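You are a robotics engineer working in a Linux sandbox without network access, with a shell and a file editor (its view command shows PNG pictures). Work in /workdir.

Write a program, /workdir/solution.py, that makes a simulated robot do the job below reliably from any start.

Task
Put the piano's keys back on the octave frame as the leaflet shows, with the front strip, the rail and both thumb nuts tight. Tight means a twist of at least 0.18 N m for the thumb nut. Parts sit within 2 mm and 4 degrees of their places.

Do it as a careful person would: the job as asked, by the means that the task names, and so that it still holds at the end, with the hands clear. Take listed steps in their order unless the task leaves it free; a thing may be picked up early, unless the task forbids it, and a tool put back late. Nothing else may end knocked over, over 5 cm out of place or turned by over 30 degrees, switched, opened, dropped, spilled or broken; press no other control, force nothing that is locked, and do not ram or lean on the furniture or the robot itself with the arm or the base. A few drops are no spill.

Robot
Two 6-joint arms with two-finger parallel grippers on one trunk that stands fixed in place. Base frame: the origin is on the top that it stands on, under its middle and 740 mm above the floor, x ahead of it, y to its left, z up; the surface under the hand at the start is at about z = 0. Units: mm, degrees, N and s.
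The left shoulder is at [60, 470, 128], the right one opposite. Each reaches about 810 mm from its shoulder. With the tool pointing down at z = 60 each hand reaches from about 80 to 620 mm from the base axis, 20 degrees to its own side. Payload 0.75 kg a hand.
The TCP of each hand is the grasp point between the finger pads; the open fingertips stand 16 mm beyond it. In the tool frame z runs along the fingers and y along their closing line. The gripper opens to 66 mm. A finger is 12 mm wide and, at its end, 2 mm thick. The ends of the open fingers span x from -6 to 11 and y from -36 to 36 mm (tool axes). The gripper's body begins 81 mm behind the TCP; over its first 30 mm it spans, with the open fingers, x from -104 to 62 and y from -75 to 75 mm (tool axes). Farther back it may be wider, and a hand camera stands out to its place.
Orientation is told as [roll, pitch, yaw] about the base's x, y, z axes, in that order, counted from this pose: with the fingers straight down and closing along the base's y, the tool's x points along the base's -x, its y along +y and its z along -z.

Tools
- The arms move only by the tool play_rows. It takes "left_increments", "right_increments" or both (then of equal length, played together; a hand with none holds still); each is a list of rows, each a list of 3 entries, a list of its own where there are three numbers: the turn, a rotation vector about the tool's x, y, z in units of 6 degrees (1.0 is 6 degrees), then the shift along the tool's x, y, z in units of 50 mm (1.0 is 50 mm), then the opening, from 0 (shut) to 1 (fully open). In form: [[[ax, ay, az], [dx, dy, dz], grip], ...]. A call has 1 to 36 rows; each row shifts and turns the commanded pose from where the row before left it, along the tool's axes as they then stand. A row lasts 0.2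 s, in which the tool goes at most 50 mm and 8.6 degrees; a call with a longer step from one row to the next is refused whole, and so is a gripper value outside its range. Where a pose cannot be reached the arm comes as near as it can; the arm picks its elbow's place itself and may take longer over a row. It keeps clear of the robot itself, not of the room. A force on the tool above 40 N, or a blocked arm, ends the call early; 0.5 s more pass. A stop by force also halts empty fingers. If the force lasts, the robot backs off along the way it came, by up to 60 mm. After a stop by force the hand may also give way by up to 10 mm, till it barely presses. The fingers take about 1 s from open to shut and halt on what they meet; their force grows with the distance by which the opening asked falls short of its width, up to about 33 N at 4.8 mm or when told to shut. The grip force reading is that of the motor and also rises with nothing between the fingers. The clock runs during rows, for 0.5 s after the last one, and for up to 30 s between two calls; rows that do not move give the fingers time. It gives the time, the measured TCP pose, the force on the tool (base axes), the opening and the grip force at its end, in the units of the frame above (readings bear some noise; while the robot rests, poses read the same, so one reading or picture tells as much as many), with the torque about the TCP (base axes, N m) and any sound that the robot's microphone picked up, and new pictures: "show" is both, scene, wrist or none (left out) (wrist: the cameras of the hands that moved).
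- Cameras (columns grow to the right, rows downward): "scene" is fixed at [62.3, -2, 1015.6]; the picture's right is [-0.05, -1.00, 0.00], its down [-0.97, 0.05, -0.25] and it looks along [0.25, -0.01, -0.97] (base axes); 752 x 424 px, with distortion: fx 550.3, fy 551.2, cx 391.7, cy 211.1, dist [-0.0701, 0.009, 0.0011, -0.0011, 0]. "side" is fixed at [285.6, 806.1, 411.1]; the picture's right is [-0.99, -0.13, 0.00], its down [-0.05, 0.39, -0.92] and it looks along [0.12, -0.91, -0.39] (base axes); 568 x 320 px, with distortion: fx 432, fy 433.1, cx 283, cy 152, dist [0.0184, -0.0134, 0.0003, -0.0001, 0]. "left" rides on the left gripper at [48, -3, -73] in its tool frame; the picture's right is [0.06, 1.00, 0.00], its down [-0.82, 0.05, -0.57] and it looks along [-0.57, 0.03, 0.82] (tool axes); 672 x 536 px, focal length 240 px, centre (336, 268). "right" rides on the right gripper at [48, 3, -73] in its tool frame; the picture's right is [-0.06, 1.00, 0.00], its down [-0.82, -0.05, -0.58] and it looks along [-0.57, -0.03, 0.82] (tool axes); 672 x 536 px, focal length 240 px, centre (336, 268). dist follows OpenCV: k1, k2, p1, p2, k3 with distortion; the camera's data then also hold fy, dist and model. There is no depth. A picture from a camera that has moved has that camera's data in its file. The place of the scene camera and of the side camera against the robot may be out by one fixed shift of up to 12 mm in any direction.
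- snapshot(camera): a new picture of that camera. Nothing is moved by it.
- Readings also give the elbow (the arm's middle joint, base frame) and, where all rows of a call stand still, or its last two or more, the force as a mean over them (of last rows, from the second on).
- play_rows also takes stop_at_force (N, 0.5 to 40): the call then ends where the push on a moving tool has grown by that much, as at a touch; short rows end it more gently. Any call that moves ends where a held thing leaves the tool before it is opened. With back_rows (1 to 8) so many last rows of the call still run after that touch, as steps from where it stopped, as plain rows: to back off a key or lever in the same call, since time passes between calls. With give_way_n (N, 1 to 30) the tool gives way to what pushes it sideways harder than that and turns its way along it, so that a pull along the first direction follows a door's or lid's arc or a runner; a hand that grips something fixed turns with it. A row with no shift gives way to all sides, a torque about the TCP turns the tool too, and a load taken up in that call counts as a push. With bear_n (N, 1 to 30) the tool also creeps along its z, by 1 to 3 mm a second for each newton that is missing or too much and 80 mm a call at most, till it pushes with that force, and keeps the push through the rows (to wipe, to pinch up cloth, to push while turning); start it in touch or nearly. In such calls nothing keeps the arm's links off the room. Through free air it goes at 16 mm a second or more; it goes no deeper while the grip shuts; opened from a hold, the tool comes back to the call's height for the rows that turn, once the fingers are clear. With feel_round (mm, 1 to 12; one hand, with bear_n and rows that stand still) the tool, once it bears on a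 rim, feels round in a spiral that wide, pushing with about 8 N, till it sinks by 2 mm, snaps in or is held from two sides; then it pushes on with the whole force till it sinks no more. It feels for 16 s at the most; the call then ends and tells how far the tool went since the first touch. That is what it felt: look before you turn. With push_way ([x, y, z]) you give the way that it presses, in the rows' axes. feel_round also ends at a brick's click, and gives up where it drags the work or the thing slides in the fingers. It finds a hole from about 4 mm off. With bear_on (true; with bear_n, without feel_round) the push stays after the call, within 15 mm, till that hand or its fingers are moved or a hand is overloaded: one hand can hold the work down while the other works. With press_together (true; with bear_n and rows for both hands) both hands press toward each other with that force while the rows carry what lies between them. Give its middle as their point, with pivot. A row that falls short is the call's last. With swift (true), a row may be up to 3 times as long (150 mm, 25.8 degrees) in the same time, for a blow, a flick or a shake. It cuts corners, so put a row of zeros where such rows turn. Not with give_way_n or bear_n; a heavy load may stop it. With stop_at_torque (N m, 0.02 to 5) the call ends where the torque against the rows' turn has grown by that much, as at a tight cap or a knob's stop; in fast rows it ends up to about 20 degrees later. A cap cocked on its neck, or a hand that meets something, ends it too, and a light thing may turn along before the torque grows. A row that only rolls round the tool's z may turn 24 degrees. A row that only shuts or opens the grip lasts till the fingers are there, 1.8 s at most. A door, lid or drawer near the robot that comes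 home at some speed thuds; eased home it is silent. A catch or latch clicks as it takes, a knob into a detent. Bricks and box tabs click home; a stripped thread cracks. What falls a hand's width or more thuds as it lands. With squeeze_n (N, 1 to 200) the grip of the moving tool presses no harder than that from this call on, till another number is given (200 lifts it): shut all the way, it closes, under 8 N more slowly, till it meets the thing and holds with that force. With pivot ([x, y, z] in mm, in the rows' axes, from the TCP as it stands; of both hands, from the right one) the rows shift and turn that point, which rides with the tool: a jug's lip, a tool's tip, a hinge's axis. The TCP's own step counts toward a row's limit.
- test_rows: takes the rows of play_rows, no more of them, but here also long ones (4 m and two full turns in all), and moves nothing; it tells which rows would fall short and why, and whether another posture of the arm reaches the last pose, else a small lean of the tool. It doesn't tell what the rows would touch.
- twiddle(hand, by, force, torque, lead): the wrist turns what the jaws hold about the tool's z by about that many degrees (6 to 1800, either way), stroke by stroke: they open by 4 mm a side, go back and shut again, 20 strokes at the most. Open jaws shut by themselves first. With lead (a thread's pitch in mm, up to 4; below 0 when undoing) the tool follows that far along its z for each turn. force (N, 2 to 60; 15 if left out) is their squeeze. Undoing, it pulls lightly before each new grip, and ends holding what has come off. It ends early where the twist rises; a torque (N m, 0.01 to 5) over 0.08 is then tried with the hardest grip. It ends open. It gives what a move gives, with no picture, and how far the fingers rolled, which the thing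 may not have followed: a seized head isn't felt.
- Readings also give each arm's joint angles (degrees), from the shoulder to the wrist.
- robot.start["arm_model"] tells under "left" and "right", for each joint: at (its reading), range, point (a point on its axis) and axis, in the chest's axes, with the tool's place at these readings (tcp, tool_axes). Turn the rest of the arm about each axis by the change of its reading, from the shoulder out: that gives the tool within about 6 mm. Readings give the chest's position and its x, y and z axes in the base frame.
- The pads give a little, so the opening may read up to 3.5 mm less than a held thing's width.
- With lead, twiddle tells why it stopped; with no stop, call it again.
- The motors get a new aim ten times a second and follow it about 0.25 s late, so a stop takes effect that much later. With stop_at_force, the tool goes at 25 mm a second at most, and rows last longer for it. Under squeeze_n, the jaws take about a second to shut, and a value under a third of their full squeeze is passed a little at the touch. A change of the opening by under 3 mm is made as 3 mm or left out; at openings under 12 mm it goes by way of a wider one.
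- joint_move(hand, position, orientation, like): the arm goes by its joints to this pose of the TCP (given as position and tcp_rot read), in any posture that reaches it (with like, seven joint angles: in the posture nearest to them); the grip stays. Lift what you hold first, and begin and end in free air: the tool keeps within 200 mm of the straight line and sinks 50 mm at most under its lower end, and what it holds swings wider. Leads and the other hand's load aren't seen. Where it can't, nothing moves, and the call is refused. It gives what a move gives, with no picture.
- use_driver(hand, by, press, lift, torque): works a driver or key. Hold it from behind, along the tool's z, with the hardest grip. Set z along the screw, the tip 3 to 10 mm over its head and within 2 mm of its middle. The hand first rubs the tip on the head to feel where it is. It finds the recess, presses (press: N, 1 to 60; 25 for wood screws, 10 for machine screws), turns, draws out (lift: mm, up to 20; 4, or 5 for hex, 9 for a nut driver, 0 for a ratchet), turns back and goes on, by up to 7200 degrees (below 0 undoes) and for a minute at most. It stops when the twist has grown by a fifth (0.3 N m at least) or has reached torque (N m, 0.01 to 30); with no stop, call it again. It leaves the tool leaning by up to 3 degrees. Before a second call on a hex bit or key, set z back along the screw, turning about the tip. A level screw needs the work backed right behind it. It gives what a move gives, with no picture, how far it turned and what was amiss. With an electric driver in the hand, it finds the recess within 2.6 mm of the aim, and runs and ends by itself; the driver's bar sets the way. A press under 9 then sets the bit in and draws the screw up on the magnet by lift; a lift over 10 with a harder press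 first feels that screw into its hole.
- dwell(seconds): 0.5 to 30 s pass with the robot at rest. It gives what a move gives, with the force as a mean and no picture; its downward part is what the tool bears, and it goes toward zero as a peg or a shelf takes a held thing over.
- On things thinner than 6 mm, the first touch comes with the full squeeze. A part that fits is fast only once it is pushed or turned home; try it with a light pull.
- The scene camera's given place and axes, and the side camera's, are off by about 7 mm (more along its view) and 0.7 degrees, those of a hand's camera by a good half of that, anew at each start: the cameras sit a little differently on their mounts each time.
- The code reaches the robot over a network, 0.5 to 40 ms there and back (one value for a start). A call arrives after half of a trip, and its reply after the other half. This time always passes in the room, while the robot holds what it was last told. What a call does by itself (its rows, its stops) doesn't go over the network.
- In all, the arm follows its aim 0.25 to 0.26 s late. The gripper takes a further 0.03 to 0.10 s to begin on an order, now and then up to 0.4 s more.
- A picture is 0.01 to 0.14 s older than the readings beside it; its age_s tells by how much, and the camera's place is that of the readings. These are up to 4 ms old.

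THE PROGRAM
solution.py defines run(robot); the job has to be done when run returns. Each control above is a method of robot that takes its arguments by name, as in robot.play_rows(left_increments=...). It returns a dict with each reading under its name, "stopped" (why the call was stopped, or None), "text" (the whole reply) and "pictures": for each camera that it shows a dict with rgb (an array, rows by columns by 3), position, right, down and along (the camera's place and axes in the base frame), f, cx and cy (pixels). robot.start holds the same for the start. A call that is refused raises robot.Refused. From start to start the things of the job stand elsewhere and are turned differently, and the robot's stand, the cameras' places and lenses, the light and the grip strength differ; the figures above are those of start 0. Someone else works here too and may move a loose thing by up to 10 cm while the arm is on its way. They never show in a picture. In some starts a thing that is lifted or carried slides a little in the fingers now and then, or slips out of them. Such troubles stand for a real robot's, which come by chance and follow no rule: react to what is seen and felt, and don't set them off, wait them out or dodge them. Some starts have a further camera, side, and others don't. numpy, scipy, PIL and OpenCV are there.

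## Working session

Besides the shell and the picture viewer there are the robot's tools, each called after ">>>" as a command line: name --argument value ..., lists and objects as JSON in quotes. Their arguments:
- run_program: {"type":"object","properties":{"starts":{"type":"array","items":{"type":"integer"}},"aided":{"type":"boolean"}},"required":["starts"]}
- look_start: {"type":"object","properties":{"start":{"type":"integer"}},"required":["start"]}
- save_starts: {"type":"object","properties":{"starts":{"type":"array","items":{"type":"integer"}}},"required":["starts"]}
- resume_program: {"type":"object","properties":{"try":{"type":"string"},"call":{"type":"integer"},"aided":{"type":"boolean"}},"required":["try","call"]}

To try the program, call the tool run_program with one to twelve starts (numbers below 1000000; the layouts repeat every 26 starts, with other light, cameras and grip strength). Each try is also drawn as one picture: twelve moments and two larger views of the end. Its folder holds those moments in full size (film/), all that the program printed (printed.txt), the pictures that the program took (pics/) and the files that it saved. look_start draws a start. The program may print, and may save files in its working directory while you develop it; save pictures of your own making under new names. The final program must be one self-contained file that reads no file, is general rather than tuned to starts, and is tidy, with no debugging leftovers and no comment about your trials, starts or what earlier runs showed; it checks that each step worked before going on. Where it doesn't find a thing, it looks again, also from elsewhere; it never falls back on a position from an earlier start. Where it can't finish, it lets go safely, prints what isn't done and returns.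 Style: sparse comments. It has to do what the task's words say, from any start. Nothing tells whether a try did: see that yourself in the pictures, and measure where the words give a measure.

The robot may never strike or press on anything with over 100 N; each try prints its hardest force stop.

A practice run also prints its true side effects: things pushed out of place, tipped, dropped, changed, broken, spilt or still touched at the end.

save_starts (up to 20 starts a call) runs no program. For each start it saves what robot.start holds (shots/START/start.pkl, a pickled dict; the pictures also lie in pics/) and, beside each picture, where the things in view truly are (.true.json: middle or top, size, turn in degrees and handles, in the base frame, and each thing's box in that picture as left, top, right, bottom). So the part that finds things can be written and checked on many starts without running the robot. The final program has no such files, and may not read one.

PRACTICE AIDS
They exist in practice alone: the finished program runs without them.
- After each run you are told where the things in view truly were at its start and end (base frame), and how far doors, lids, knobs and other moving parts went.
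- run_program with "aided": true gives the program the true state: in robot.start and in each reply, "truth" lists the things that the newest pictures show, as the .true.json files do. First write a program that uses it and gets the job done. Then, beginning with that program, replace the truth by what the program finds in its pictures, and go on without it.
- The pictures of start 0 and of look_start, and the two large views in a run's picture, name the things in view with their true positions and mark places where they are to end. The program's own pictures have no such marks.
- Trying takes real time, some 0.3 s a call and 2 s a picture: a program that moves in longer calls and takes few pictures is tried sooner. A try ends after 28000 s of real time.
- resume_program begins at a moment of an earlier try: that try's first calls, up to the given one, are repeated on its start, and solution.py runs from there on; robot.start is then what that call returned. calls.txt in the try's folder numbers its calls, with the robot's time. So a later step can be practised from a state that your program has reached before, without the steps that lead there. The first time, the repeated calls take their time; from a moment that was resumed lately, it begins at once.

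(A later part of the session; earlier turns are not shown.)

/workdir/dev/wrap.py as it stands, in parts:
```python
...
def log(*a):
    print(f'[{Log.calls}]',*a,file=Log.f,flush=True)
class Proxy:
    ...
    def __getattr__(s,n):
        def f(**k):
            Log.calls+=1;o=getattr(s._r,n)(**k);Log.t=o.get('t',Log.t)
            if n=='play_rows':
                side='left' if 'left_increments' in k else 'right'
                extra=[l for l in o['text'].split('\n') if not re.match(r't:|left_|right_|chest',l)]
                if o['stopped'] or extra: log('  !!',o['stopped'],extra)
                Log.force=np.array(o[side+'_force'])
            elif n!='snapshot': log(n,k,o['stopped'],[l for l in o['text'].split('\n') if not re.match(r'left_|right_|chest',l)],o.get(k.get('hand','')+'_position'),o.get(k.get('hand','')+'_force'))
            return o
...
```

>>> run_program --starts '[55,52,62,65]'

```text
start 55: the program ran to its end; ended at 570 s after 369 calls; force stops 0; side effects: none; picture: runs/022_start55/film.png
truly, at the start (base frame, mm): octave frame middle [311.0, 25.0, 48.0], turned -91.0 degrees; red-dot key middle [334.0, 339.0, 22.0], turned -91.0 degrees; black piano key middle [326.0, -233.0, 28.0], turned -91.0 degrees; orange-dot key middle [326.0, -135.0, 22.0], turned -91.0 degrees; black piano key middle [325.0, -275.0, 28.0], turned -91.0 degrees; yellow-dot key middle [332.0, 239.0, 22.0], turned -91.0 degrees; green-dot key middle [325.0, -185.0, 22.0], turned -91.0 degrees; black piano key middle [324.0, -317.0, 28.0], turned -91.0 degrees; blue-dot key middle [335.0, 389.0, 22.0], turned -91.0 degrees; black piano key middle [445.0, -221.0, 28.0], turned -1.0 degrees; purple-dot key middle [332.0, 189.0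, 22.0], turned -91.0 degrees; black piano key middle [487.0, -222.0, 28.0], turned -1.0 degrees; pink-dot key middle [333.0, 289.0, 22.0], turned -91.0 degrees; front strip middle [483.0, 287.0, 25.0], turned -91.0 degrees; key rail middle [479.0, 22.0, 19.0], turned -91.0 degrees; thumb nut middle [198.0, 339.0, 21.0], turned -131.0 degrees
truly, at the end (base frame, mm): octave frame middle [315.0, 31.0, 48.0], turned -88.0 degrees; red-dot key middle [334.0, 339.0, 22.0], turned -91.0 degrees; black piano key middle [326.0, -234.0, 28.0], turned -91.0 degrees; orange-dot key middle [326.0, -136.0, 22.0], turned -91.0 degrees; black piano key middle [325.0, -276.0, 28.0], turned -91.0 degrees; yellow-dot key middle [333.0, 239.0, 22.0], turned -91.0 degrees; green-dot key middle [326.0, -186.0, 22.0], turned -91.0 degrees; black piano key middle [324.0, -318.0, 28.0], turned -91.0 degrees; blue-dot key middle [335.0, 389.0, 22.0], turned -91.0 degrees; black piano key middle [445.0, -222.0, 28.0], turned -1.0 degrees; purple-dot key middle [332.0, 189.0, 22.0], turned -91.0 degrees; black piano key middle [487.0, -222.0, 28.0], turned -1.0 degrees; pink-dot key middle [333.0, 289.0, 22.0], turned -91.0 degrees; front strip middle [483.0, 287.0, 25.0], turned -91.0 degrees; key rail middle [381.0, 34.0, 64.0], turned -88.0 degrees; thumb nut middle [385.0, -70.0, 80.0], turned -147.0 degrees
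f.locate(kind, seat)
  File "/workdir/piano.py", line 1113, in locate
    raise Lost('it is nowhere to be seen')
piano.Lost: it is nowhere to be seen

ssss|rail sp<19:it is not where it was>pLc|nut pLTc|nut pdpLT<338:the right arm stopped: stopped in row 10 (right hand): the held thing left the tool; the commanded pose is now the measured one>ssssssssss<369:it is nowhere to be seen> calls 369 t 570 real 1329

start 52: the program ran to its end; ended at 870 s after 540 calls; force stops 0; side effects: none; picture: runs/022_start52/film.png
truly, at the start (base frame, mm): octave frame middle [302.0, -34.0, 48.0], turned -89.0 degrees; red-dot key middle [312.0, 281.0, 22.0], turned -89.0 degrees; black piano key middle [327.0, -292.0, 28.0], turned -89.0 degrees; orange-dot key middle [324.0, -194.0, 22.0], turned -89.0 degrees; black piano key middle [328.0, -334.0, 28.0], turned -89.0 degrees; yellow-dot key middle [315.0, 181.0, 22.0], turned -89.0 degrees; green-dot key middle [325.0, -244.0, 22.0], turned -89.0 degrees; black piano key middle [329.0, -376.0, 28.0], turned -89.0 degrees; blue-dot key middle [311.0, 331.0, 22.0], turned -89.0 degrees; black piano key middle [446.0, -275.0, 28.0], turned 1.0 degrees; purple-dot key middle [316.0, 131.0, 22.0], turned -89.0 degrees; black piano key middle [488.0, -274.0, 28.0], turned 1.0 degrees; pink-dot key middle [314.0, 231.0, 22.0], turned -89.0 degrees; front strip middle [464.0, 234.0, 25.0], turned -89.0 degrees; key rail middle [470.0, -30.0, 19.0], turned -89.0 degrees; thumb nut middle [188.0, 263.0, 21.0], turned -89.0 degrees
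truly, at the end (base frame, mm): octave frame middle [302.0, -35.0, 48.0], turned -89.0 degrees; red-dot key middle [313.0, 281.0, 22.0], turned -89.0 degrees; black piano key middle [327.0, -292.0, 28.0], turned -89.0 degrees; orange-dot key middle [324.0, -194.0, 22.0], turned -89.0 degrees; black piano key middle [328.0, -334.0, 28.0], turned -89.0 degrees; yellow-dot key middle [315.0, 181.0, 22.0], turned -89.0 degrees; green-dot key middle [325.0, -244.0, 22.0], turned -89.0 degrees; black piano key middle [329.0, -376.0, 28.0], turned -89.0 degrees; blue-dot key middle [312.0, 331.0, 22.0], turned -89.0 degrees; black piano key middle [446.0, -275.0, 28.0], turned 1.0 degrees; purple-dot key middle [316.0, 131.0, 22.0], turned -89.0 degrees; black piano key middle [488.0, -274.0, 28.0], turned 1.0 degrees; pink-dot key middle [314.0, 231.0, 22.0], turned -89.0 degrees; front strip middle [464.0, 234.0, 25.0], turned -89.0 degrees; key rail middle [369.0, -33.0, 64.0], turned -89.0 degrees; thumb nut middle [371.0, -137.0, 81.0], turned -37.0 degrees
ssss|rail sssp<38:the fingers do not get round it>p<52:the fingers do not get round it>pLc|nut pLTc|nut pdp<263:it is not where it was>ssssssssspL<303:the right arm stopped: stopped in row 6 (right hand): the held thing left the tool; the commanded pose is now the measured one>ssssssssssp<336:it is not where it was>ssssssssspLTc calls 540 t 870 real 1730

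start 62: the program ran to its end; ended at 476 s after 289 calls; force stops 0; side effects: key nut2 is still touched; picture: runs/022_start62/film.png
truly, at the start (base frame, mm): octave frame middle [294.0, 91.0, 48.0], turned -93.0 degrees; red-dot key middle [330.0, 404.0, 22.0], turned -93.0 degrees; black piano key middle [297.0, -168.0, 28.0], turned -93.0 degrees; orange-dot key middle [302.0, -70.0, 22.0], turned -93.0 degrees; black piano key middle [294.0, -210.0, 28.0], turned -93.0 degrees; yellow-dot key middle [324.0, 305.0, 22.0], turned -93.0 degrees; green-dot key middle [299.0, -120.0, 22.0], turned -93.0 degrees; black piano key middle [292.0, -251.0, 28.0], turned -93.0 degrees; blue-dot key middle [333.0, 454.0, 22.0], turned -93.0 degrees; black piano key middle [417.0, -161.0, 28.0], turned -3.0 degrees; purple-dot key middle [321.0, 255.0, 22.0], turned -93.0 degrees; black piano key middle [459.0, -163.0, 28.0], turned -3.0 degrees; pink-dot key middle [327.0, 355.0, 22.0], turned -93.0 degrees; front strip middle [477.0, 345.0, 25.0], turned -93.0 degrees; key rail middle [461.0, 81.0, 19.0], turned -93.0 degrees; thumb nut middle [205.0, 397.0, 21.0], turned -93.0 degrees
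truly, at the end (base frame, mm): octave frame middle [294.0, 91.0, 48.0], turned -93.0 degrees; red-dot key middle [330.0, 404.0, 22.0], turned -93.0 degrees; black piano key middle [297.0, -168.0, 28.0], turned -93.0 degrees; orange-dot key middle [302.0, -70.0, 22.0], turned -93.0 degrees; black piano key middle [294.0, -210.0, 28.0], turned -93.0 degrees; yellow-dot key middle [324.0, 305.0, 22.0], turned -93.0 degrees; green-dot key middle [299.0, -120.0, 22.0], turned -93.0 degrees; black piano key middle [292.0, -251.0, 28.0], turned -93.0 degrees; blue-dot key middle [333.0, 454.0, 22.0], turned -93.0 degrees; black piano key middle [417.0, -161.0, 28.0], turned -3.0 degrees; purple-dot key middle [321.0, 255.0, 22.0], turned -93.0 degrees; black piano key middle [459.0, -163.0, 28.0], turned -3.0 degrees; pink-dot key middle [327.0, 355.0, 22.0], turned -93.0 degrees; front strip middle [477.0, 345.0, 25.0], turned -93.0 degrees; key rail middle [359.0, 87.0, 64.0], turned -94.0 degrees; thumb nut middle [205.0, 397.0, 21.0], turned -93.0 degrees
              ~~^^^^^^^^^^^^
  File "/workdir/piano.py", line 1309, in install
    raise Trouble(reason)
piano.Trouble: the frame is not where it was

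ssss|rail spL<38:the held part is not as expected>dspL<56:the held part is not as expected>dspLc|nut pL<103:the frame is not where it was>dspL<121:the frame is not where it was>dspL<141:the frame is not where it was>dspL<161:the frame is not where it was>dspL<183:the frame is not where it was>dspL<203:the frame is not where it was>dspL<225:the frame is not where it was>dspL<245:the frame is not where it was>dspL<267:the frame is not where it was>dspL<289:the frame is not where it was><289:the frame is not where it was> calls 289 t 476 real 895

start 65: the program ran to its end; ended at 106 s after 44 calls; force stops 0; side effects: none; picture: runs/022_start65/film.png
truly, at the start (base frame, mm): octave frame middle [266.0, 24.0, 48.0], turned -96.0 degrees; red-dot key middle [316.0, 336.0, 22.0], turned -96.0 degrees; black piano key middle [259.0, -235.0, 28.0], turned -96.0 degrees; orange-dot key middle [268.0, -137.0, 22.0], turned -96.0 degrees; black piano key middle [255.0, -276.0, 28.0], turned -96.0 degrees; yellow-dot key middle [306.0, 236.0, 22.0], turned -96.0 degrees; green-dot key middle [263.0, -187.0, 22.0], turned -96.0 degrees; black piano key middle [251.0, -318.0, 28.0], turned -96.0 degrees; blue-dot key middle [321.0, 385.0, 22.0], turned -96.0 degrees; black piano key middle [379.0, -233.0, 28.0], turned -6.0 degrees; purple-dot key middle [301.0, 186.0, 22.0], turned -96.0 degrees; black piano key middle [421.0, -237.0, 28.0], turned -6.0 degrees; pink-dot key middle [311.0, 286.0, 22.0], turned -96.0 degrees; front strip middle [460.0, 271.0, 25.0], turned -96.0 degrees; key rail middle [433.0, 7.0, 19.0], turned -96.0 degrees; thumb nut middle [190.0, 333.0, 21.0], turned -96.0 degrees
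truly, at the end (base frame, mm): octave frame middle [266.0, 24.0, 48.0], turned -96.0 degrees; red-dot key middle [316.0, 336.0, 22.0], turned -96.0 degrees; black piano key middle [259.0, -235.0, 28.0], turned -96.0 degrees; orange-dot key middle [268.0, -137.0, 22.0], turned -96.0 degrees; black piano key middle [255.0, -276.0, 28.0], turned -96.0 degrees; yellow-dot key middle [306.0, 236.0, 22.0], turned -96.0 degrees; green-dot key middle [263.0, -187.0, 22.0], turned -96.0 degrees; black piano key middle [251.0, -318.0, 28.0], turned -96.0 degrees; blue-dot key middle [321.0, 385.0, 22.0], turned -96.0 degrees; black piano key middle [379.0, -233.0, 28.0], turned -6.0 degrees; purple-dot key middle [301.0, 186.0, 22.0], turned -96.0 degrees; black piano key middle [421.0, -237.0, 28.0], turned -6.0 degrees; pink-dot key middle [311.0, 286.0, 22.0], turned -96.0 degrees; front strip middle [460.0, 271.0, 25.0], turned -96.0 degrees; key rail middle [433.0, 7.0, 19.0], turned -96.0 degrees; thumb nut middle [190.0, 333.0, 21.0], turned -96.0 degrees
f.locate(kind, seat)
  File "/workdir/piano.py", line 1113, in locate
    raise Lost('it is nowhere to be seen')
piano.Lost: it is nowhere to be seen

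ssss|rail ssssssssss<44:it is nowhere to be seen> calls 44 t 106 real 165
```

```bash
cd /workdir && for s in 55 52; do echo == $s; grep "^\[[0-9]*\] N\|!!" runs/022_start$s/log.txt | cut -c1-215 | sed 's/  */ /g'; done
```

```text
== 55
[1] !! None ["right joints allow a turn about the tool's z of: [130.0, -210.0]"]
[2] !! None ["left joints allow a turn about the tool's z of: [230.0, -110.0]"]
[4] !! None ["left joints allow a turn about the tool's z of: [230.0, -110.0]"]
[6] !! None ["left joints allow a turn about the tool's z of: [220.0, -120.0]"]
[8] !! None ["left joints allow a turn about the tool's z of: [210.0, -130.0]"]
[9] !! None ["right joints allow a turn about the tool's z of: [110.0, -230.0]"]
[11] !! None ["right joints allow a turn about the tool's z of: [110.0, -230.0]"]
[13] !! None ["right joints allow a turn about the tool's z of: [120.0, -230.0]"]
[15] !! None ["right joints allow a turn about the tool's z of: [130.0, -220.0]"]
[16] !! None ["left joints allow a turn about the tool's z of: [230.0, -110.0]"]
[18] !! None ["left joints allow a turn about the tool's z of: [120.0, -220.0]"]
[20] !! None ["left joints allow a turn about the tool's z of: [120.0, -220.0]"]
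[22] !! None ["left joints allow a turn about the tool's z of: [120.0, -220.0]"]
[24] !! None ["left joints allow a turn about the tool's z of: [120.0, -220.0]"]
[26] !! None ["left joints allow a turn about the tool's z of: [120.0, -220.0]"]
[28] !! None ["left joints allow a turn about the tool's z of: [120.0, -220.0]"]
[30] !! None ["left joints allow a turn about the tool's z of: [120.0, -220.0]"]
[31] !! None ["left joints allow a turn about the tool's z of: [130.0, -210.0]"]
[33] !! None ["left joints allow a turn about the tool's z of: [130.0, -210.0]"]
[35] !! None ["left joints allow a turn about the tool's z of: [130.0, -210.0]"]
[37] !! None ["left joints allow a turn about the tool's z of: [130.0, -210.0]"]
[39] !! None ["left joints allow a turn about the tool's z of: [130.0, -210.0]"]
[41] !! None ["left joints allow a turn about the tool's z of: [130.0, -210.0]"]
[43] !! None ["left joints allow a turn about the tool's z of: [130.0, -210.0]"]
[45] !! None ["left joints allow a turn about the tool's z of: [130.0, -210.0]"]
[47] !! None ["left joints allow a turn about the tool's z of: [130.0, -210.0]"]
[49] !! None ["left joints allow a turn about the tool's z of: [130.0, -210.0]"]
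[51] !! None ["left joints allow a turn about the tool's z of: [130.0, -210.0]"]
[53] !! None ["left joints allow a turn about the tool's z of: [130.0, -210.0]"]
[55] !! None ["left joints allow a turn about the tool's z of: [130.0, -210.0]"]
[57] !! None ["left joints allow a turn about the tool's z of: [130.0, -210.0]"]
[59] !! None ["left joints allow a turn about the tool's z of: [130.0, -210.0]"]
[61] !! None ["left joints allow a turn about the tool's z of: [130.0, -210.0]"]
[63] !! None ["left joints allow a turn about the tool's z of: [130.0, -210.0]"]
[65] !! None ["left joints allow a turn about the tool's z of: [130.0, -210.0]"]
[67] !! None ["left joints allow a turn about the tool's z of: [130.0, -210.0]"]
[69] !! None ["left joints allow a turn about the tool's z of: [130.0, -210.0]"]
[71] !! None ["left joints allow a turn about the tool's z of: [130.0, -210.0]"]
[73] !! None ["left joints allow a turn about the tool's z of: [130.0, -210.0]"]
[74] !! None ["left joints allow a turn about the tool's z of: [130.0, -210.0]"]
[75] !! None ["left joints allow a turn about the tool's z of: [130.0, -210.0]"]
[77] !! None ["left joints allow a turn about the tool's z of: [230.0, -110.0]"]
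[79] !! None ["left joints allow a turn about the tool's z of: [230.0, -120.0]"]
[81] !! None ["left joints allow a turn about the tool's z of: [230.0, -120.0]"]
[83] !! None ["left joints allow a turn about the tool's z of: [230.0, -120.0]"]
[84] !! None ["left joints allow a turn about the tool's z of: [220.0, -130.0]"]
[86] !! None ["left joints allow a turn about the tool's z of: [220.0, -130.0]"]
[88] !! None ["left joints allow a turn about the tool's z of: [220.0, -130.0]"]
[90] !! None ["left joints allow a turn about the tool's z of: [220.0, -130.0]"]
[92] !! None ["left joints allow a turn about the tool's z of: [220.0, -130.0]"]
[93] !! None ["left joints allow a turn about the tool's z of: [220.0, -130.0]"]
[94] !! None ["left joints allow a turn about the tool's z of: [330.0, -10.0]"]
[95] !! None ["left joints allow a turn about the tool's z of: [270.0, -70.0]"]
[96] N yaw nut [ 66.3 104.5 76.5] tool [ 61.3 103.6 94.1] [ 0.1 -0.1 53.8] fr 0.84 nut 0.96
[97] !! None ["left joints allow a turn about the tool's z of: [210.0, -130.0]"]
[98] N yaw nut [ 66.5 104.1 76.7] tool [ 62.4 101.9 93.9] [-0.1 -0.4 -6.3] fr 0.88 nut 0.88
[99] !! None ["left joints allow a turn about the tool's z of: [150.0, -190.0]"]
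[100] N yaw nut [ 66.4 103.6 76.2] tool [ 61.6 102.1 93.1] [ 0.4 -0.1 -66.4] fr 0.72 nut 0.89
[101] !! None ["left joints allow a turn about the tool's z of: [90.0, -250.0]"]
[102] N yaw nut [ 66.4 103.5 75.9] tool [ 60.8 101.1 92.7] [ -0.1 -0.3 -126.2] fr 0.90 nut 0.90
[103] !! None ["left joints allow a turn about the tool's z of: [30.0, -310.0]"]
[104] N yaw nut [ 66.1 103.7 75.6] tool [ 60.0 102.6 91.8] [ 0.3 0.1 173.6] fr 0.94 nut 0.82
[104] N base [(0.071, 0.44), (0.07, 0.45), (0.05, 0.4), (0.04, 0.42), (0.07, 0.23)]
[105] !! None ["left joints allow a turn about the tool's z of: [330.0, -10.0]"]
[106] N open nut [ 66.4 104.2 76.5] tool [ 61.7 102.9 93.0] [ 0.1 -0.1 113.0] fr 0.95 nut 0.94
[107] !! None ["left joints allow a turn about the tool's z of: [330.0, -10.0]"]
[108] !! None ["left joints allow a turn about the tool's z of: [330.0, -10.0]"]
[109] !! None ["left joints allow a turn about the tool's z of: [170.0, -170.0]"]
[110] !! None ["left joints allow a turn about the tool's z of: [10.0, -330.0]"]
[110] N stroke 0 sq 6 back -0.06 gap 27.5 25.6 [(0.117, 0.63), (0.113, 0.32)] [ 66.7 105.0 92.4] [0.1 1.8 0.2]
[111] !! None ["left joints allow a turn about the tool's z of: [10.0, -330.0]"]
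[112] !! None ["left joints allow a turn about the tool's z of: [330.0, -10.0]"]
[113] N open nut [ 66.3 104.3 75.3] tool [ 65.6 105.3 92.2] [ -0.3 -0.9 112.8] fr 0.94 nut 0.82
[114] !! None ["left joints allow a turn about the tool's z of: [330.0, -10.0]"]
[115] !! None ["left joints allow a turn about the tool's z of: [330.0, -10.0]"]
[116] !! None ["left joints allow a turn about the tool's z of: [170.0, -170.0]"]
[117] !! None ["left joints allow a turn about the tool's z of: [10.0, -330.0]"]
[117] N stroke 1 sq 6 back -0.1 gap 25.9 25.6 [(0.092, 0.42), (0.082, 0.59)] [ 67.2 104.5 91.2] [-0.4 3.3 0.4]
[118] !! None ["left joints allow a turn about the tool's z of: [10.0, -330.0]"]
[119] !! None ["left joints allow a turn about the tool's z of: [330.0, -10.0]"]
[120] N open nut [ 66.3 104.4 74.2] tool [ 66.7 104.6 91.2] [ -0.7 -0.9 113.0] fr 0.93 nut 0.80
[121] !! None ["left joints allow a turn about the tool's z of: [330.0, -10.0]"]
[122] !! None ["left joints allow a turn about the tool's z of: [170.0, -170.0]"]
[123] !! None ["left joints allow a turn about the tool's z of: [10.0, -330.0]"]
[123] N stroke 2 sq 6 back -0.101 gap 25.9 25.6 [(0.071, 0.18), (0.132, 0.19)] [ 66.5 104.8 90.6] [-2.0 2.8 -0.3]
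[124] !! None ["left joints allow a turn about the tool's z of: [10.0, -330.0]"]
[125] !! None ["left joints allow a turn about the tool's z of: [230.0, -110.0]"]
[126] N open nut [ 66.5 104.2 74.0] tool [ 67.4 104.0 91.0] [ 0.2 -1.1 12.6] fr 0.62 nut 0.86
[127] !! None ["left joints allow a turn about the tool's z of: [230.0, -110.0]"]
[128] !! None ["left joints allow a turn about the tool's z of: [230.0, -120.0]"]
[129] !! None ["left joints allow a turn about the tool's z of: [220.0, -120.0]"]
[130] !! None ["left joints allow a turn about the tool's z of: [200.0, -140.0]"]
[131] !! None ["left joints allow a turn about the tool's z of: [170.0, -170.0]"]
[131] N stroke 3 sq 10 back -0.071 gap 26.2 26.2 [(0.119, 0.53), (0.082, 0.3), (0.108, 0.34), (0.113, 0.44)] [ 67.1 104.4 90.9] [-3.0 2.2 0.3]
[132] !! None ["left joints allow a turn about the tool's z of: [170.0, -170.0]"]
[133] !! None ["left joints allow a turn about the tool's z of: [230.0, -110.0]"]
[134] N open nut [ 66.6 104.2 73.7] tool [ 67.1 104.0 91.0] [ 0.2 -1.1 12.9] fr 0.60 nut 0.85
[135] !! None ["left joints allow a turn about the tool's z of: [230.0, -110.0]"]
[136] !! None ["left joints allow a turn about the tool's z of: [230.0, -120.0]"]
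[137] !! None ["left joints allow a turn about the tool's z of: [220.0, -120.0]"]
[138] !! None ["left joints allow a turn about the tool's z of: [200.0, -140.0]"]
[139] !! None ["left joints allow a turn about the tool's z of: [170.0, -170.0]"]
[139] N stroke 4 sq 10 back -0.019 gap 26.2 25.6 [(0.092, 0.17), (0.1, 0.45), (0.071, 0.2), (0.082, 0.29)] [ 66.9 104.9 91.0] [-1.4 3.0 0.4]
[140] !! None ["left joints allow a turn about the tool's z of: [170.0, -170.0]"]
[141] !! None ["left joints allow a turn about the tool's z of: [230.0, -110.0]"]
[142] N open nut [ 66.5 104.2 73.7] tool [ 68.1 103.3 91.3] [ 0.0 -1.2 12.5] fr 0.59 nut 0.88
[143] !! None ["left joints allow a turn about the tool's z of: [230.0, -110.0]"]
[144] !! None ["left joints allow a turn about the tool's z of: [230.0, -110.0]"]
[145] !! None ["left joints allow a turn about the tool's z of: [230.0, -120.0]"]
[146] !! None ["left joints allow a turn about the tool's z of: [220.0, -120.0]"]
[147] !! None ["left joints allow a turn about the tool's z of: [200.0, -140.0]"]
[148] !! None ["left joints allow a turn about the tool's z of: [170.0, -170.0]"]
[148] N stroke 5 sq 10 back -0.101 gap 27.5 27.2 [(0.093, -0.01), (0.082, 0.15), (0.06, 0.32), (0.078, 0.09)] [ 67.5 104.3 90.8] [ 2.0 -1.1 0.3]
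[149] !! None ["left joints allow a turn about the tool's z of: [170.0, -170.0]"]
[150] !! None ["left joints allow a turn about the tool's z of: [230.0, -110.0]"]
[151] N open nut [ 66.6 104.2 73.4] tool [ 66.5 104.7 90.9] [ 0.4 -0.7 12.8] fr 0.64 nut 0.86
[152] !! None ["left joints allow a turn about the tool's z of: [230.0, -110.0]"]
[153] !! None ["left joints allow a turn about the tool's z of: [230.0, -120.0]"]
[154] !! None ["left joints allow a turn about the tool's z of: [220.0, -120.0]"]
[155] !! None ["left joints allow a turn about the tool's z of: [200.0, -140.0]"]
[156] !! None ["left joints allow a turn about the tool's z of: [170.0, -170.0]"]
[156] N stroke 6 sq 10 back -0.031 gap 27.2 26.9 [(0.132, 0.32), (0.132, 0.33), (0.071, 0.12), (0.118, 0.43)] [ 66.6 105.3 90.7] [ 1.5 -0.6 1.8]
[157] !! None ["left joints allow a turn about the tool's z of: [170.0, -170.0]"]
[158] !! None ["left joints allow a turn about the tool's z of: [230.0, -110.0]"]
[159] N open nut [ 66.6 104.2 73.2] tool [ 66.7 103.8 90.4] [ 0.2 -0.8 12.8] fr 0.63 nut 0.85
[160] !! None ["left joints allow a turn about the tool's z of: [230.0, -110.0]"]
[161] !! None ["left joints allow a turn about the tool's z of: [230.0, -120.0]"]
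[162] !! None ["left joints allow a turn about the tool's z of: [220.0, -120.0]"]
[163] !! None ["left joints allow a turn about the tool's z of: [200.0, -140.0]"]
[164] !! None ["left joints allow a turn about the tool's z of: [170.0, -170.0]"]
[164] N stroke 7 sq 10 back -0.089 gap 25.6 25.6 [(0.083, 0.35), (0.083, 0.53), (0.113, 0.26), (0.112, 0.04)] [ 66.7 105.4 89.6] [ 0.2 1.5 -0.7]
[165] !! None ["left joints allow a turn about the tool's z of: [170.0, -170.0]"]
[166] !! None ["left joints allow a turn about the tool's z of: [230.0, -110.0]"]
[167] N open nut [ 66.7 104.2 72.9] tool [ 66.1 105.3 89.8] [ 0.6 -0.6 12.7] fr 0.65 nut 0.85
[168] !! None ["left joints allow a turn about the tool's z of: [230.0, -110.0]"]
[169] !! None ["left joints allow a turn about the tool's z of: [230.0, -110.0]"]
[170] !! None ["left joints allow a turn about the tool's z of: [230.0, -120.0]"]
[171] !! None ["left joints allow a turn about the tool's z of: [220.0, -120.0]"]
[172] !! None ["left joints allow a turn about the tool's z of: [200.0, -140.0]"]
[173] !! None ["left joints allow a turn about the tool's z of: [170.0, -170.0]"]
[173] N stroke 8 sq 10 back -0.069 gap 26.9 25.6 [(0.088, 0.09), (0.121, 0.21), (0.068, 0.23), (0.118, 0.05)] [ 66.6 105.4 90.3] [-0.1 0.7 0.9]
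[174] !! None ["left joints allow a turn about the tool's z of: [170.0, -170.0]"]
[175] !! None ["left joints allow a turn about the tool's z of: [230.0, -110.0]"]
[176] N open nut [ 66.6 104.1 73.0] tool [ 66.0 103.5 90.2] [ 0.1 -0.5 12.6] fr 0.66 nut 0.88
[177] !! None ["left joints allow a turn about the tool's z of: [230.0, -110.0]"]
[178] !! None ["left joints allow a turn about the tool's z of: [230.0, -120.0]"]
[179] !! None ["left joints allow a turn about the tool's z of: [220.0, -120.0]"]
[180] !! None ["left joints allow a turn about the tool's z of: [200.0, -140.0]"]
[181] !! None ["left joints allow a turn about the tool's z of: [170.0, -170.0]"]
[181] N stroke 9 sq 10 back -0.041 gap 27.5 27.5 [(0.091, 0.11), (0.061, 0.27), (0.13, 0.24), (0.098, 0.13)] [ 67.2 104.9 90.2] [ 1.9 -1.3 3.1]
[182] !! None ["left joints allow a turn about the tool's z of: [170.0, -170.0]"]
[183] !! None ["left joints allow a turn about the tool's z of: [230.0, -110.0]"]
[184] N open nut [ 66.7 104.2 72.7] tool [ 66.5 103.6 90.1] [ 0.2 -0.7 12.9] fr 0.65 nut 0.87
[185] !! None ["left joints allow a turn about the tool's z of: [230.0, -110.0]"]
[186] !! None ["left joints allow a turn about the tool's z of: [230.0, -120.0]"]
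[187] !! None ["left joints allow a turn about the tool's z of: [220.0, -120.0]"]
[188] !! None ["left joints allow a turn about the tool's z of: [200.0, -140.0]"]
[189] !! None ["left joints allow a turn about the tool's z of: [170.0, -170.0]"]
[189] N stroke 10 sq 10 back -0.061 gap 26.9 26.9 [(0.11, 0.39), (0.059, 0.11), (0.101, 0.43), (0.147, 0.35)] [ 66.5 105.4 90.1] [-0.1 -1.2 1.7]
[190] !! None ["left joints allow a turn about the tool's z of: [170.0, -170.0]"]
[191] !! None ["left joints allow a turn about the tool's z of: [230.0, -110.0]"]
[192] N open nut [ 66.7 104.2 72.4] tool [ 65.5 103.9 90.1] [ 0.2 -0.4 12.5] fr 0.69 nut 0.89
[193] !! None ["left joints allow a turn about the tool's z of: [230.0, -110.0]"]
[194] !! None ["left joints allow a turn about the tool's z of: [230.0, -120.0]"]
[195] !! None ["left joints allow a turn about the tool's z of: [220.0, -120.0]"]
[196] !! None ["left joints allow a turn about the tool's z of: [200.0, -140.0]"]
[197] !! None ["left joints allow a turn about the tool's z of: [170.0, -170.0]"]
[197] N stroke 11 sq 14 back -0.08 gap 25.6 25.6 [(0.1, 0.21), (0.089, 0.22), (0.098, 0.26), (0.121, 0.48)] [ 66.5 105.5 90.4] [-2.9 4.8 -0.4]
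[198] !! None ["left joints allow a turn about the tool's z of: [170.0, -170.0]"]
[199] !! None ["left joints allow a turn about the tool's z of: [230.0, -110.0]"]
[200] N open nut [ 66.7 104.2 72.4] tool [ 65.9 104.0 90.5] [ 0.2 -0.5 12.7] fr 0.66 nut 0.83
[201] !! None ["left joints allow a turn about the tool's z of: [230.0, -110.0]"]
[202] !! None ["left joints allow a turn about the tool's z of: [230.0, -120.0]"]
[203] !! None ["left joints allow a turn about the tool's z of: [220.0, -120.0]"]
< truncated lines 176-651 >
...nts allow a turn about the tool's z of: [150.0, -190.0]"]
[394] N yaw nut [ 66.3 -103.9 76.2] tool [ 63.7 -104.7 94.5] [-0.8 -0.8 31.0] fr 0.92 nut 0.88
[395] !! None ["right joints allow a turn about the tool's z of: [90.0, -250.0]"]
[396] N yaw nut [ 66.4 -104.2 76.6] tool [ 63.5 -106.4 94.8] [ -0.5 -1.1 -28.8] fr 0.69 nut 0.91
[397] !! None ["right joints allow a turn about the tool's z of: [30.0, -310.0]"]
[398] N yaw nut [ 66.3 -104.5 76.6] tool [ 64.0 -106.1 93.9] [ 0.5 -1.3 -89.0] fr 0.89 nut 0.87
[398] N base [(0.069, 0.43), (0.039, 0.33), (0.061, 0.34), (0.089, 0.52), (0.029, 0.36)]
[399] !! None ["right joints allow a turn about the tool's z of: [330.0, -10.0]"]
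[400] N open nut [ 66.0 -104.3 76.1] tool [ 61.8 -106.1 93.4] [ 0.4 -1.3 -149.8] fr 0.94 nut 0.79
[401] !! None ["right joints allow a turn about the tool's z of: [330.0, -10.0]"]
[402] !! None ["right joints allow a turn about the tool's z of: [330.0, -10.0]"]
[403] !! None ["right joints allow a turn about the tool's z of: [170.0, -170.0]"]
[404] !! None ["right joints allow a turn about the tool's z of: [10.0, -330.0]"]
[404] N stroke 0 sq 6 back -0.079 gap 27.3 27.0 [(0.1, 0.47), (0.101, 0.21)] [ 67.3 -105.0 92.8] [1.2 0.3 1.3]
[405] !! None ["right joints allow a turn about the tool's z of: [10.0, -330.0]"]
[406] !! None ["right joints allow a turn about the tool's z of: [330.0, -10.0]"]
[407] N open nut [ 66.0 -104.3 75.0] tool [ 65.1 -104.5 92.8] [ 1.7 -1.2 -149.8] fr 0.95 nut 0.78
[408] !! None ["right joints allow a turn about the tool's z of: [330.0, -10.0]"]
[409] !! None ["right joints allow a turn about the tool's z of: [330.0, -10.0]"]
[410] !! None ["right joints allow a turn about the tool's z of: [170.0, -170.0]"]
[411] !! None ["right joints allow a turn about the tool's z of: [10.0, -330.0]"]
[411] N stroke 1 sq 6 back -0.051 gap 26.2 25.9 [(0.094, 0.4), (0.103, 0.84)] [ 67.1 -105.3 92.2] [ 0.4 -0.7 -0.1]
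[412] !! None ["right joints allow a turn about the tool's z of: [10.0, -330.0]"]
[413] !! None ["right joints allow a turn about the tool's z of: [330.0, -10.0]"]
[414] N open nut [ 66.0 -104.3 74.1] tool [ 65.9 -104.5 92.5] [ 2.1 -1.3 -149.4] fr 0.94 nut 0.79
[415] !! None ["right joints allow a turn about the tool's z of: [330.0, -10.0]"]
[416] !! None ["right joints allow a turn about the tool's z of: [170.0, -170.0]"]
[417] !! None ["right joints allow a turn about the tool's z of: [10.0, -330.0]"]
[417] N stroke 2 sq 6 back -0.109 gap 25.9 25.7 [(0.035, 0.25), (0.129, 0.19)] [ 67.4 -104.6 92.3] [-2.1 -2.5 -0.4]
[418] !! None ["right joints allow a turn about the tool's z of: [10.0, -330.0]"]
[419] !! None ["right joints allow a turn about the tool's z of: [230.0, -110.0]"]
[420] N open nut [ 66.5 -104.1 73.5] tool [ 66.1 -101.9 92.5] [ -1.7 -0.9 111.0] fr 0.68 nut 0.87
[421] !! None ["right joints allow a turn about the tool's z of: [230.0, -110.0]"]
[422] !! None ["right joints allow a turn about the tool's z of: [230.0, -110.0]"]
[423] !! None ["right joints allow a turn about the tool's z of: [230.0, -120.0]"]
[424] !! None ["right joints allow a turn about the tool's z of: [220.0, -120.0]"]
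[425] !! None ["right joints allow a turn about the tool's z of: [200.0, -140.0]"]
[426] !! None ["right joints allow a turn about the tool's z of: [170.0, -170.0]"]
[426] N stroke 3 sq 10 back -0.031 gap 26.2 25.9 [(0.13, 0.22), (0.087, 0.19), (0.109, 0.22), (0.129, 0.42)] [ 65.9 -105.1 92.2] [-2.3 -2.1 0.4]
[427] !! None ["right joints allow a turn about the tool's z of: [170.0, -170.0]"]
[428] !! None ["right joints allow a turn about the tool's z of: [230.0, -110.0]"]
[429] N open nut [ 66.6 -104.0 73.1] tool [ 66.2 -103.6 92.3] [ -2.2 -0.4 110.8] fr 0.67 nut 0.90
[430] !! None ["right joints allow a turn about the tool's z of: [230.0, -110.0]"]
[431] !! None ["right joints allow a turn about the tool's z of: [230.0, -120.0]"]
[432] !! None ["right joints allow a turn about the tool's z of: [220.0, -120.0]"]
[433] !! None ["right joints allow a turn about the tool's z of: [200.0, -140.0]"]
[434] !! None ["right joints allow a turn about the tool's z of: [170.0, -170.0]"]
[434] N stroke 4 sq 14 back -0.073 gap 26.5 25.4 [(0.081, 0.58), (0.012, -0.07), (0.104, 0.45), (0.073, 0.38)] [ 65.3 -105.9 91.8] [-1.6 -0.6 2.1]
[435] !! None ["right joints allow a turn about the tool's z of: [170.0, -170.0]"]
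[436] !! None ["right joints allow a turn about the tool's z of: [230.0, -110.0]"]
[437] N open nut [ 66.6 -104.0 73.0] tool [ 66.0 -103.7 92.3] [ -2.1 -0.3 111.0] fr 0.71 nut 0.86
[438] !! None ["right joints allow a turn about the tool's z of: [230.0, -110.0]"]
[439] !! None ["right joints allow a turn about the tool's z of: [230.0, -120.0]"]
[440] !! None ["right joints allow a turn about the tool's z of: [220.0, -120.0]"]
[441] !! None ["right joints allow a turn about the tool's z of: [200.0, -140.0]"]
[442] !! None ["right joints allow a turn about the tool's z of: [170.0, -170.0]"]
[442] N stroke 5 sq 14 back -0.012 gap 27.3 25.4 [(0.09, 0.34), (0.075, 0.32), (0.086, 0.42), (0.034, 0.18)] [ 65.6 -105.8 92.0] [0.5 0.9 2.0]
[443] !! None ["right joints allow a turn about the tool's z of: [170.0, -170.0]"]
[444] !! None ["right joints allow a turn about the tool's z of: [230.0, -110.0]"]
[445] N open nut [ 66.6 -104.0 72.8] tool [ 65.9 -103.8 92.2] [ -2.0 -0.2 111.1] fr 0.72 nut 0.90
[446] !! None ["right joints allow a turn about the tool's z of: [230.0, -110.0]"]
[447] !! None ["right joints allow a turn about the tool's z of: [230.0, -120.0]"]
[448] !! None ["right joints allow a turn about the tool's z of: [220.0, -120.0]"]
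[449] !! None ["right joints allow a turn about the tool's z of: [200.0, -140.0]"]
[450] !! None ["right joints allow a turn about the tool's z of: [170.0, -170.0]"]
[450] N stroke 6 sq 14 back -0.072 gap 27.3 27.0 [(0.133, 0.48), (0.117, 0.11), (0.126, 0.18), (0.064, 0.25)] [ 65.9 -105.0 92.3] [-1.4 -0.3 4.0]
[451] !! None ["right joints allow a turn about the tool's z of: [170.0, -170.0]"]
[452] !! None ["right joints allow a turn about the tool's z of: [230.0, -110.0]"]
[453] N open nut [ 66.6 -104.0 72.5] tool [ 66.6 -102.8 92.1] [ -2.0 -0.6 110.9] fr 0.71 nut 0.87
[454] !! None ["right joints allow a turn about the tool's z of: [230.0, -110.0]"]
[455] !! None ["right joints allow a turn about the tool's z of: [230.0, -110.0]"]
[456] !! None ["right joints allow a turn about the tool's z of: [230.0, -120.0]"]
[457] !! None ["right joints allow a turn about the tool's z of: [220.0, -120.0]"]
[458] !! None ["right joints allow a turn about the tool's z of: [200.0, -140.0]"]
[459] !! None ["right joints allow a turn about the tool's z of: [170.0, -170.0]"]
[459] N stroke 7 sq 14 back -0.02 gap 27.0 26.7 [(0.133, 0.38), (0.099, 0.35), (0.111, 0.41), (0.09, 0.4)] [ 65.9 -106.3 92.0] [-1.9 -0.5 0.6]
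[460] !! None ["right joints allow a turn about the tool's z of: [170.0, -170.0]"]
[461] !! None ["right joints allow a turn about the tool's z of: [230.0, -110.0]"]
[462] N open nut [ 66.6 -103.9 72.4] tool [ 65.9 -104.5 92.1] [ -2.1 -0.0 110.7] fr 0.75 nut 0.88
[463] !! None ["right joints allow a turn about the tool's z of: [230.0, -110.0]"]
[464] !! None ["right joints allow a turn about the tool's z of: [230.0, -120.0]"]
[465] !! None ["right joints allow a turn about the tool's z of: [220.0, -120.0]"]
[466] !! None ["right joints allow a turn about the tool's z of: [200.0, -140.0]"]
[467] !! None ["right joints allow a turn about the tool's z of: [170.0, -170.0]"]
[467] N stroke 8 sq 14 back -0.099 gap 25.4 25.4 [(0.081, 0.28), (0.11, 0.36), (0.083, 0.44), (0.105, 0.51)] [ 65.7 -105.6 91.8] [0.5 2.1 1.7]
[468] !! None ["right joints allow a turn about the tool's z of: [170.0, -170.0]"]
[469] !! None ["right joints allow a turn about the tool's z of: [230.0, -110.0]"]
[470] N open nut [ 66.7 -104.0 72.2] tool [ 65.9 -103.8 91.9] [ -2.0 -0.2 111.2] fr 0.76 nut 0.87
[471] !! None ["right joints allow a turn about the tool's z of: [230.0, -110.0]"]
[472] !! None ["right joints allow a turn about the tool's z of: [230.0, -120.0]"]
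[473] !! None ["right joints allow a turn about the tool's z of: [220.0, -120.0]"]
[474] !! None ["right joints allow a turn about the tool's z of: [200.0, -140.0]"]
[475] !! None ["right joints allow a turn about the tool's z of: [170.0, -170.0]"]
[475] N stroke 9 sq 14 back -0.057 gap 27.0 25.7 [(0.089, 0.21), (0.115, 0.33), (0.066, 0.43), (0.129, 0.17)] [ 64.8 -106.2 91.6] [-1.9 -3.2 -0.6]
[476] !! None ["right joints allow a turn about the tool's z of: [170.0, -170.0]"]
[477] !! None ["right joints allow a turn about the tool's z of: [230.0, -110.0]"]
[478] N open nut [ 66.7 -104.0 72.1] tool [ 65.7 -104.7 91.8] [ -2.1 0.0 110.9] fr 0.76 nut 0.85
[479] !! None ["right joints allow a turn about the tool's z of: [230.0, -110.0]"]
[480] !! None ["right joints allow a turn about the tool's z of: [230.0, -120.0]"]
[481] !! None ["right joints allow a turn about the tool's z of: [220.0, -120.0]"]
[482] !! None ["right joints allow a turn about the tool's z of: [200.0, -140.0]"]
[483] !! None ["right joints allow a turn about the tool's z of: [170.0, -170.0]"]
[483] N stroke 10 sq 18 back -0.098 gap 26.7 25.4 [(0.099, 0.49), (0.069, 0.27), (0.037, 0.18), (0.045, 0.2)] [ 64.7 -106.5 91.4] [-1.5 -1.1 -0.3]
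[484] !! None ["right joints allow a turn about the tool's z of: [170.0, -170.0]"]
[485] !! None ["right joints allow a turn about the tool's z of: [230.0, -110.0]"]
[486] N open nut [ 66.7 -104.0 72.0] tool [ 65.8 -104.3 91.6] [ -2.2 -0.1 111.0] fr 0.75 nut 0.87
[487] !! None ["right joints allow a turn about the tool's z of: [230.0, -110.0]"]
[488] !! None ["right joints allow a turn about the tool's z of: [230.0, -120.0]"]
[489] !! None ["right joints allow a turn about the tool's z of: [220.0, -120.0]"]
[490] !! None ["right joints allow a turn about the tool's z of: [200.0, -140.0]"]
[491] !! None ["right joints allow a turn about the tool's z of: [170.0, -170.0]"]
[491] N stroke 11 sq 22 back -0.041 gap 27.3 25.4 [(0.111, 0.79), (0.097, 0.48), (0.098, 0.15), (0.039, 0.37)] [ 64.2 -106.8 91.4] [-3.0 -3.5 0.3]
[492] !! None ["right joints allow a turn about the tool's z of: [170.0, -170.0]"]
[493] !! None ["right joints allow a turn about the tool's z of: [230.0, -110.0]"]
[494] N open nut [ 66.7 -104.0 72.0] tool [ 66.0 -103.7 91.6] [ -2.0 -0.2 111.1] fr 0.76 nut 0.89
[495] !! None ["right joints allow a turn about the tool's z of: [230.0, -110.0]"]
[496] !! None ["right joints allow a turn about the tool's z of: [230.0, -120.0]"]
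[497] !! None ["right joints allow a turn about the tool's z of: [220.0, -120.0]"]
[498] !! None ["right joints allow a turn about the tool's z of: [200.0, -140.0]"]
[499] !! None ["right joints allow a turn about the tool's z of: [170.0, -170.0]"]
[499] N stroke 12 sq 26 back -0.088 gap 27.0 27.0 [(0.144, 0.58), (0.101, 0.63), (0.119, 0.13), (0.103, 0.6)] [ 65.6 -105.9 91.3] [0.3 1.8 0.8]
[500] !! None ["right joints allow a turn about the tool's z of: [170.0, -170.0]"]
[501] !! None ["right joints allow a turn about the tool's z of: [230.0, -110.0]"]
[502] N open nut [ 66.7 -104.0 71.7] tool [ 66.6 -104.7 91.5] [ -2.3 -0.1 110.9] fr 0.76 nut 0.88
[503] !! None ["right joints allow a turn about the tool's z of: [230.0, -110.0]"]
[504] !! None ["right joints allow a turn about the tool's z of: [230.0, -120.0]"]
[505] !! None ["right joints allow a turn about the tool's z of: [220.0, -120.0]"]
[506] !! None ["right joints allow a turn about the tool's z of: [200.0, -140.0]"]
[507] !! None ["right joints allow a turn about the tool's z of: [170.0, -170.0]"]
[507] N stroke 13 sq 30 back -0.07 gap 25.7 25.4 [(0.13, 0.35), (0.109, 0.11), (0.085, 0.33), (0.103, 0.28)] [ 65.3 -106.9 91.3] [-0.4 -0.6 -1.2]
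[508] !! None ["right joints allow a turn about the tool's z of: [170.0, -170.0]"]
[509] !! None ["right joints allow a turn about the tool's z of: [230.0, -110.0]"]
[510] N open nut [ 66.7 -104.0 71.6] tool [ 65.5 -105.1 91.6] [ -2.0 0.2 110.8] fr 0.78 nut 0.88
[511] !! None ["right joints allow a turn about the tool's z of: [230.0, -110.0]"]
[512] !! None ["right joints allow a turn about the tool's z of: [230.0, -110.0]"]
[513] !! None ["right joints allow a turn about the tool's z of: [230.0, -120.0]"]
[514] !! None ["right joints allow a turn about the tool's z of: [220.0, -120.0]"]
[515] !! None ["right joints allow a turn about the tool's z of: [200.0, -140.0]"]
[516] !! None ["right joints allow a turn about the tool's z of: [170.0, -170.0]"]
[516] N stroke 14 sq 34 back -0.041 gap 25.4 25.1 [(0.139, 0.53), (0.135, 0.56), (0.069, 0.33), (0.129, 0.29)] [ 65.6 -105.8 91.3] [-4.2 -4.2 -0.7]
[517] !! None ["right joints allow a turn about the tool's z of: [170.0, -170.0]"]
[518] !! None ["right joints allow a turn about the tool's z of: [230.0, -110.0]"]
[519] N open nut [ 66.7 -104.0 71.6] tool [ 66.6 -104.2 91.7] [ -2.2 -0.3 111.1] fr 0.79 nut 0.87
[520] !! None ["right joints allow a turn about the tool's z of: [230.0, -110.0]"]
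[521] !! None ["right joints allow a turn about the tool's z of: [230.0, -120.0]"]
[522] !! None ["right joints allow a turn about the tool's z of: [220.0, -120.0]"]
[523] !! None ["right joints allow a turn about the tool's z of: [200.0, -140.0]"]
[524] !! None ["right joints allow a turn about the tool's z of: [170.0, -170.0]"]
[524] N stroke 15 sq 38 back -0.058 gap 26.7 25.4 [(0.045, 0.19), (0.076, 0.23), (0.101, 0.44), (0.078, 0.19)] [ 64.7 -106.7 91.4] [-3.0 -2.9 3.1]
[525] !! None ["right joints allow a turn about the tool's z of: [170.0, -170.0]"]
[526] !! None ["right joints allow a turn about the tool's z of: [230.0, -110.0]"]
[527] N open nut [ 66.7 -104.0 71.3] tool [ 66.4 -104.5 91.8] [ -2.1 -0.2 110.7] fr 0.75 nut 0.88
[528] !! None ["right joints allow a turn about the tool's z of: [230.0, -110.0]"]
[529] !! None ["right joints allow a turn about the tool's z of: [230.0, -120.0]"]
[530] !! None ["right joints allow a turn about the tool's z of: [220.0, -120.0]"]
[531] !! None ["right joints allow a turn about the tool's z of: [200.0, -140.0]"]
[532] !! None ["right joints allow a turn about the tool's z of: [170.0, -170.0]"]
[532] N stroke 16 sq 42 back -0.072 gap 27.0 27.0 [(0.164, 0.55), (0.129, 0.45), (0.072, 0.27), (0.034, 0.43)] [ 65.8 -106.0 91.5] [0.2 1.6 3.1]
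[533] !! None ["right joints allow a turn about the tool's z of: [170.0, -170.0]"]
[534] N end nut [ 66.9 -103.9 71.5] tool [ 68.1 -102.8 92.3] [-1.3 -1.7 51.3] fr 0.82 nut 0.88
[535] !! None ["right joints allow a turn about the tool's z of: [220.0, -120.0]"]
[536] !! None ["right joints allow a turn about the tool's z of: [220.0, -120.0]"]
[537] !! None ["right joints allow a turn about the tool's z of: [220.0, -120.0]"]
[538] !! None ["right joints allow a turn about the tool's z of: [220.0, -120.0]"]
[540] !! None ["right joints allow a turn about the tool's z of: [130.0, -220.0]"]
```

```bash
cd /workdir && sed -i "s/r't:|left_|right_|chest'/r't:|left_|right_|chest|(left|right) joints allow|$'/" dev/wrap.py && cat > dev/lg.sh <<'E'
#!/bin/sh
# lg.sh run_start from to [width]
grep -v "joints allow" /workdir/runs/$(echo $1 | sed 's/_/_start/')/log.txt | awk -F'[][]' -v a=$2 -v b=$3 '/^\[/ && $2>=a && $2<=b' | sed 's/ off \[[^]]*\]//; s/  */ /g; s/\[ /[/g' | cut -c1-${4:-170}
E
chmod +x dev/lg.sh; dev/lg.sh 022_55 326 339 230; echo; dev/lg.sh 022_52 246 264;  dev/lg.sh 022_52 293 304 230; dev/lg.sh 022_52 333 337; dev/lg.sh 022_52 364 380
```

```text
[326] N stroke 5 sq 6 back -0.07 gap 25.6 25.6 [(0.1, -0.13), (0.089, -0.06)] [68.0 -103.1 89.1] [0.2 1.0 0.9]
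[329] fit r fr 0.91 nut 0.80 [373.0 -77.9 89.7] F [307.9 26.2] -0.1 0.6s
[329] N open nut [66.0 -104.0 70.8] tool [65.3 -104.0 89.7] [-0.2 -0.8 -146.3] fr 0.91 nut 0.80
[332] N stroke 6 sq 6 back -0.081 gap 25.9 26.9 [(0.111, -0.14), (0.14, 0.11)] [67.9 -102.2 89.3] [-1.0 -0.9 0.9]
[335] fit r fr 0.92 nut 0.74 [373.5 -76.5 89.2] F [307.6 25.9] -0.1 0.6s
[335] N open nut [65.9 -104.0 70.2] tool [66.1 -102.3 89.2] [0.2 -0.5 -146.3] fr 0.92 nut 0.74
[338] TROUBLE in tighten the right arm stopped: stopped in row 10 (right hand): the held thing left the tool; the commanded pose is now the measured one
[339] survey left (300, 60, 230, 0) t=507

[246] fit l fr 0.86 nut 0.92 [366.7 70.3 133.3] F [302.4 -34.7] 0.9 0.5s
[246] nut check 0.92 [[0.2 -0.2 1.5]] | fr 0.86 nut 0.92 fz -3.7
[246] install nut t=368
[246] pick left nut t=368
[248] fit l fr 0.49 nut 0.97 [190.7 262.1 90.6] F [302.4 -34.8] 0.9 0.3s
[250] fit l fr 0.00 nut 0.94 [191.4 261.9 59.8] F [302.4 -34.8] 0.9 0.2s
[252] fit l fr 0.00 nut 0.91 [192.1 261.4 33.2] F [302.4 -34.7] 0.9 0.2s
[253] put_down left nut t=378
[255] fit l fr 0.65 nut 0.99 hand [-4.8 -0.0 4.9] [-0.1 0.4 -0.0] [144.4 1.0 51.0] F [302.3 -34.6] 0.9 0.2s
[257] fit l fr 0.76 nut 1.00 hand [-4.8 -0.0 4.9] [-0.1 0.5 -0.0] [146.3 -0.1 27.7] F [302.3 -34.5] 0.9 0.2s
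[260] pick right nut t=391
[263] fit r fr 0.69 nut 0.50 [151.8 -2.2 75.8] F [302.3 -34.7] 0.9 0.2s
[263] fit r fr 0.00 nut 0.00 [151.8 -2.2 75.8] F [302.3 -34.7] 0.9 0.1s
[263] TROUBLE in pick it is not where it was
[263] survey left (300, 60, 230, 0) t=400
[293] fit r fr 0.71 nut 0.64 [148.1 -8.2 69.9] F [302.4 -35.2] 1.0 0.2s
[295] fit r fr 0.51 nut 0.67 [146.3 1.0 48.9] F [302.4 -35.2] 1.0 0.3s
[297] fit r fr 0.59 nut 0.64 [144.7 -0.7 23.3] F [302.4 -35.2] 1.0 0.2s
[299] fit r fr 0.63 nut 0.69 [144.7 -0.3 47.9] F [302.4 -35.2] 1.0 0.2s
[301] fit r fr 0.60 nut 0.72 [144.7 -0.7 20.8] F [302.4 -35.2] 1.0 0.2s
[302] lower right nut (0, 0) t=477
[303] TROUBLE in lower the right arm stopped: stopped in row 6 (right hand): the held thing left the tool; the commanded pose is now the measured one
[304] survey right (280, 130, 300, 0) t=480
[333] fit l fr 0.92 [215.9 267.9 248.1] F [302.4 -35.3] 1.0 0.5s
[333] pick right nut t=542
[336] fit r fr 0.70 nut 0.51 [129.7 0.3 73.7] F [302.3 -35.4] 1.0 0.6s
[336] fit r fr 0.00 nut 0.00 [129.7 0.3 73.8] F [302.3 -35.4] 1.0 0.1s
[336] TROUBLE in pick it is not where it was
[336] survey left (300, 60, 230, 0) t=550
[366] fit r fr 0.67 nut 0.59 [127.2 0.5 72.8] F [302.3 -35.5] 1.0 0.3s
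[366] fit r fr 0.72 nut 0.67 [126.9 0.5 73.2] F [302.3 -35.5] 1.0 0.1s
[368] fit r fr 0.51 nut 0.65 [129.5 -0.7 47.8] F [302.3 -35.5] 1.0 0.3s
[370] fit r fr 0.54 nut 0.61 [128.9 -2.5 22.3] F [302.3 -35.5] 1.0 0.3s
[371] lower right nut (0, 0) t=624
[373] fit r fr 0.86 nut 0.94 hand [-6.2 0.2 5.7] [-0.1 0.7 0.0] [369.1 -137.7 128.2] F [302.3 -35.7] 1.0 0.7s
[375] fit r fr 0.87 nut 0.92 hand [-6.2 0.2 5.7] [-0.1 0.9 0.0] [366.1 -138.8 111.3] F [302.3 -35.6] 1.0 0.5s
[377] fit r fr 0.74 nut 0.91 hand [-6.2 0.2 5.7] [-0.1 0.9 0.0] [367.3 -137.1 114.2] F [302.3 -35.7] 1.0 0.5s
[377] nut [23.5] [-1.7 1.2 -1.7 1.2] [0.0 0.0 0.0] 7 | fr 0.74 nut 0.91 hand [-6.2 0.2 5.7] [-0.1 0.9 0.0] fz 1.8
[379] fit r fr 0.82 nut 0.95 hand [-6.2 0.2 5.7] [-0.1 1.0 0.0] [367.9 -137.9 106.3] F [302.4 -35.6] 1.1 0.5s
[379] nut [15.5] [-1.1 0.3 -1.1 0.3] [0.4 -0.1 0.0] 7 | fr 0.82 nut 0.95 hand [-6.2 0.2 5.7] [-0.1 1.0 0.0] fz 2.0
```

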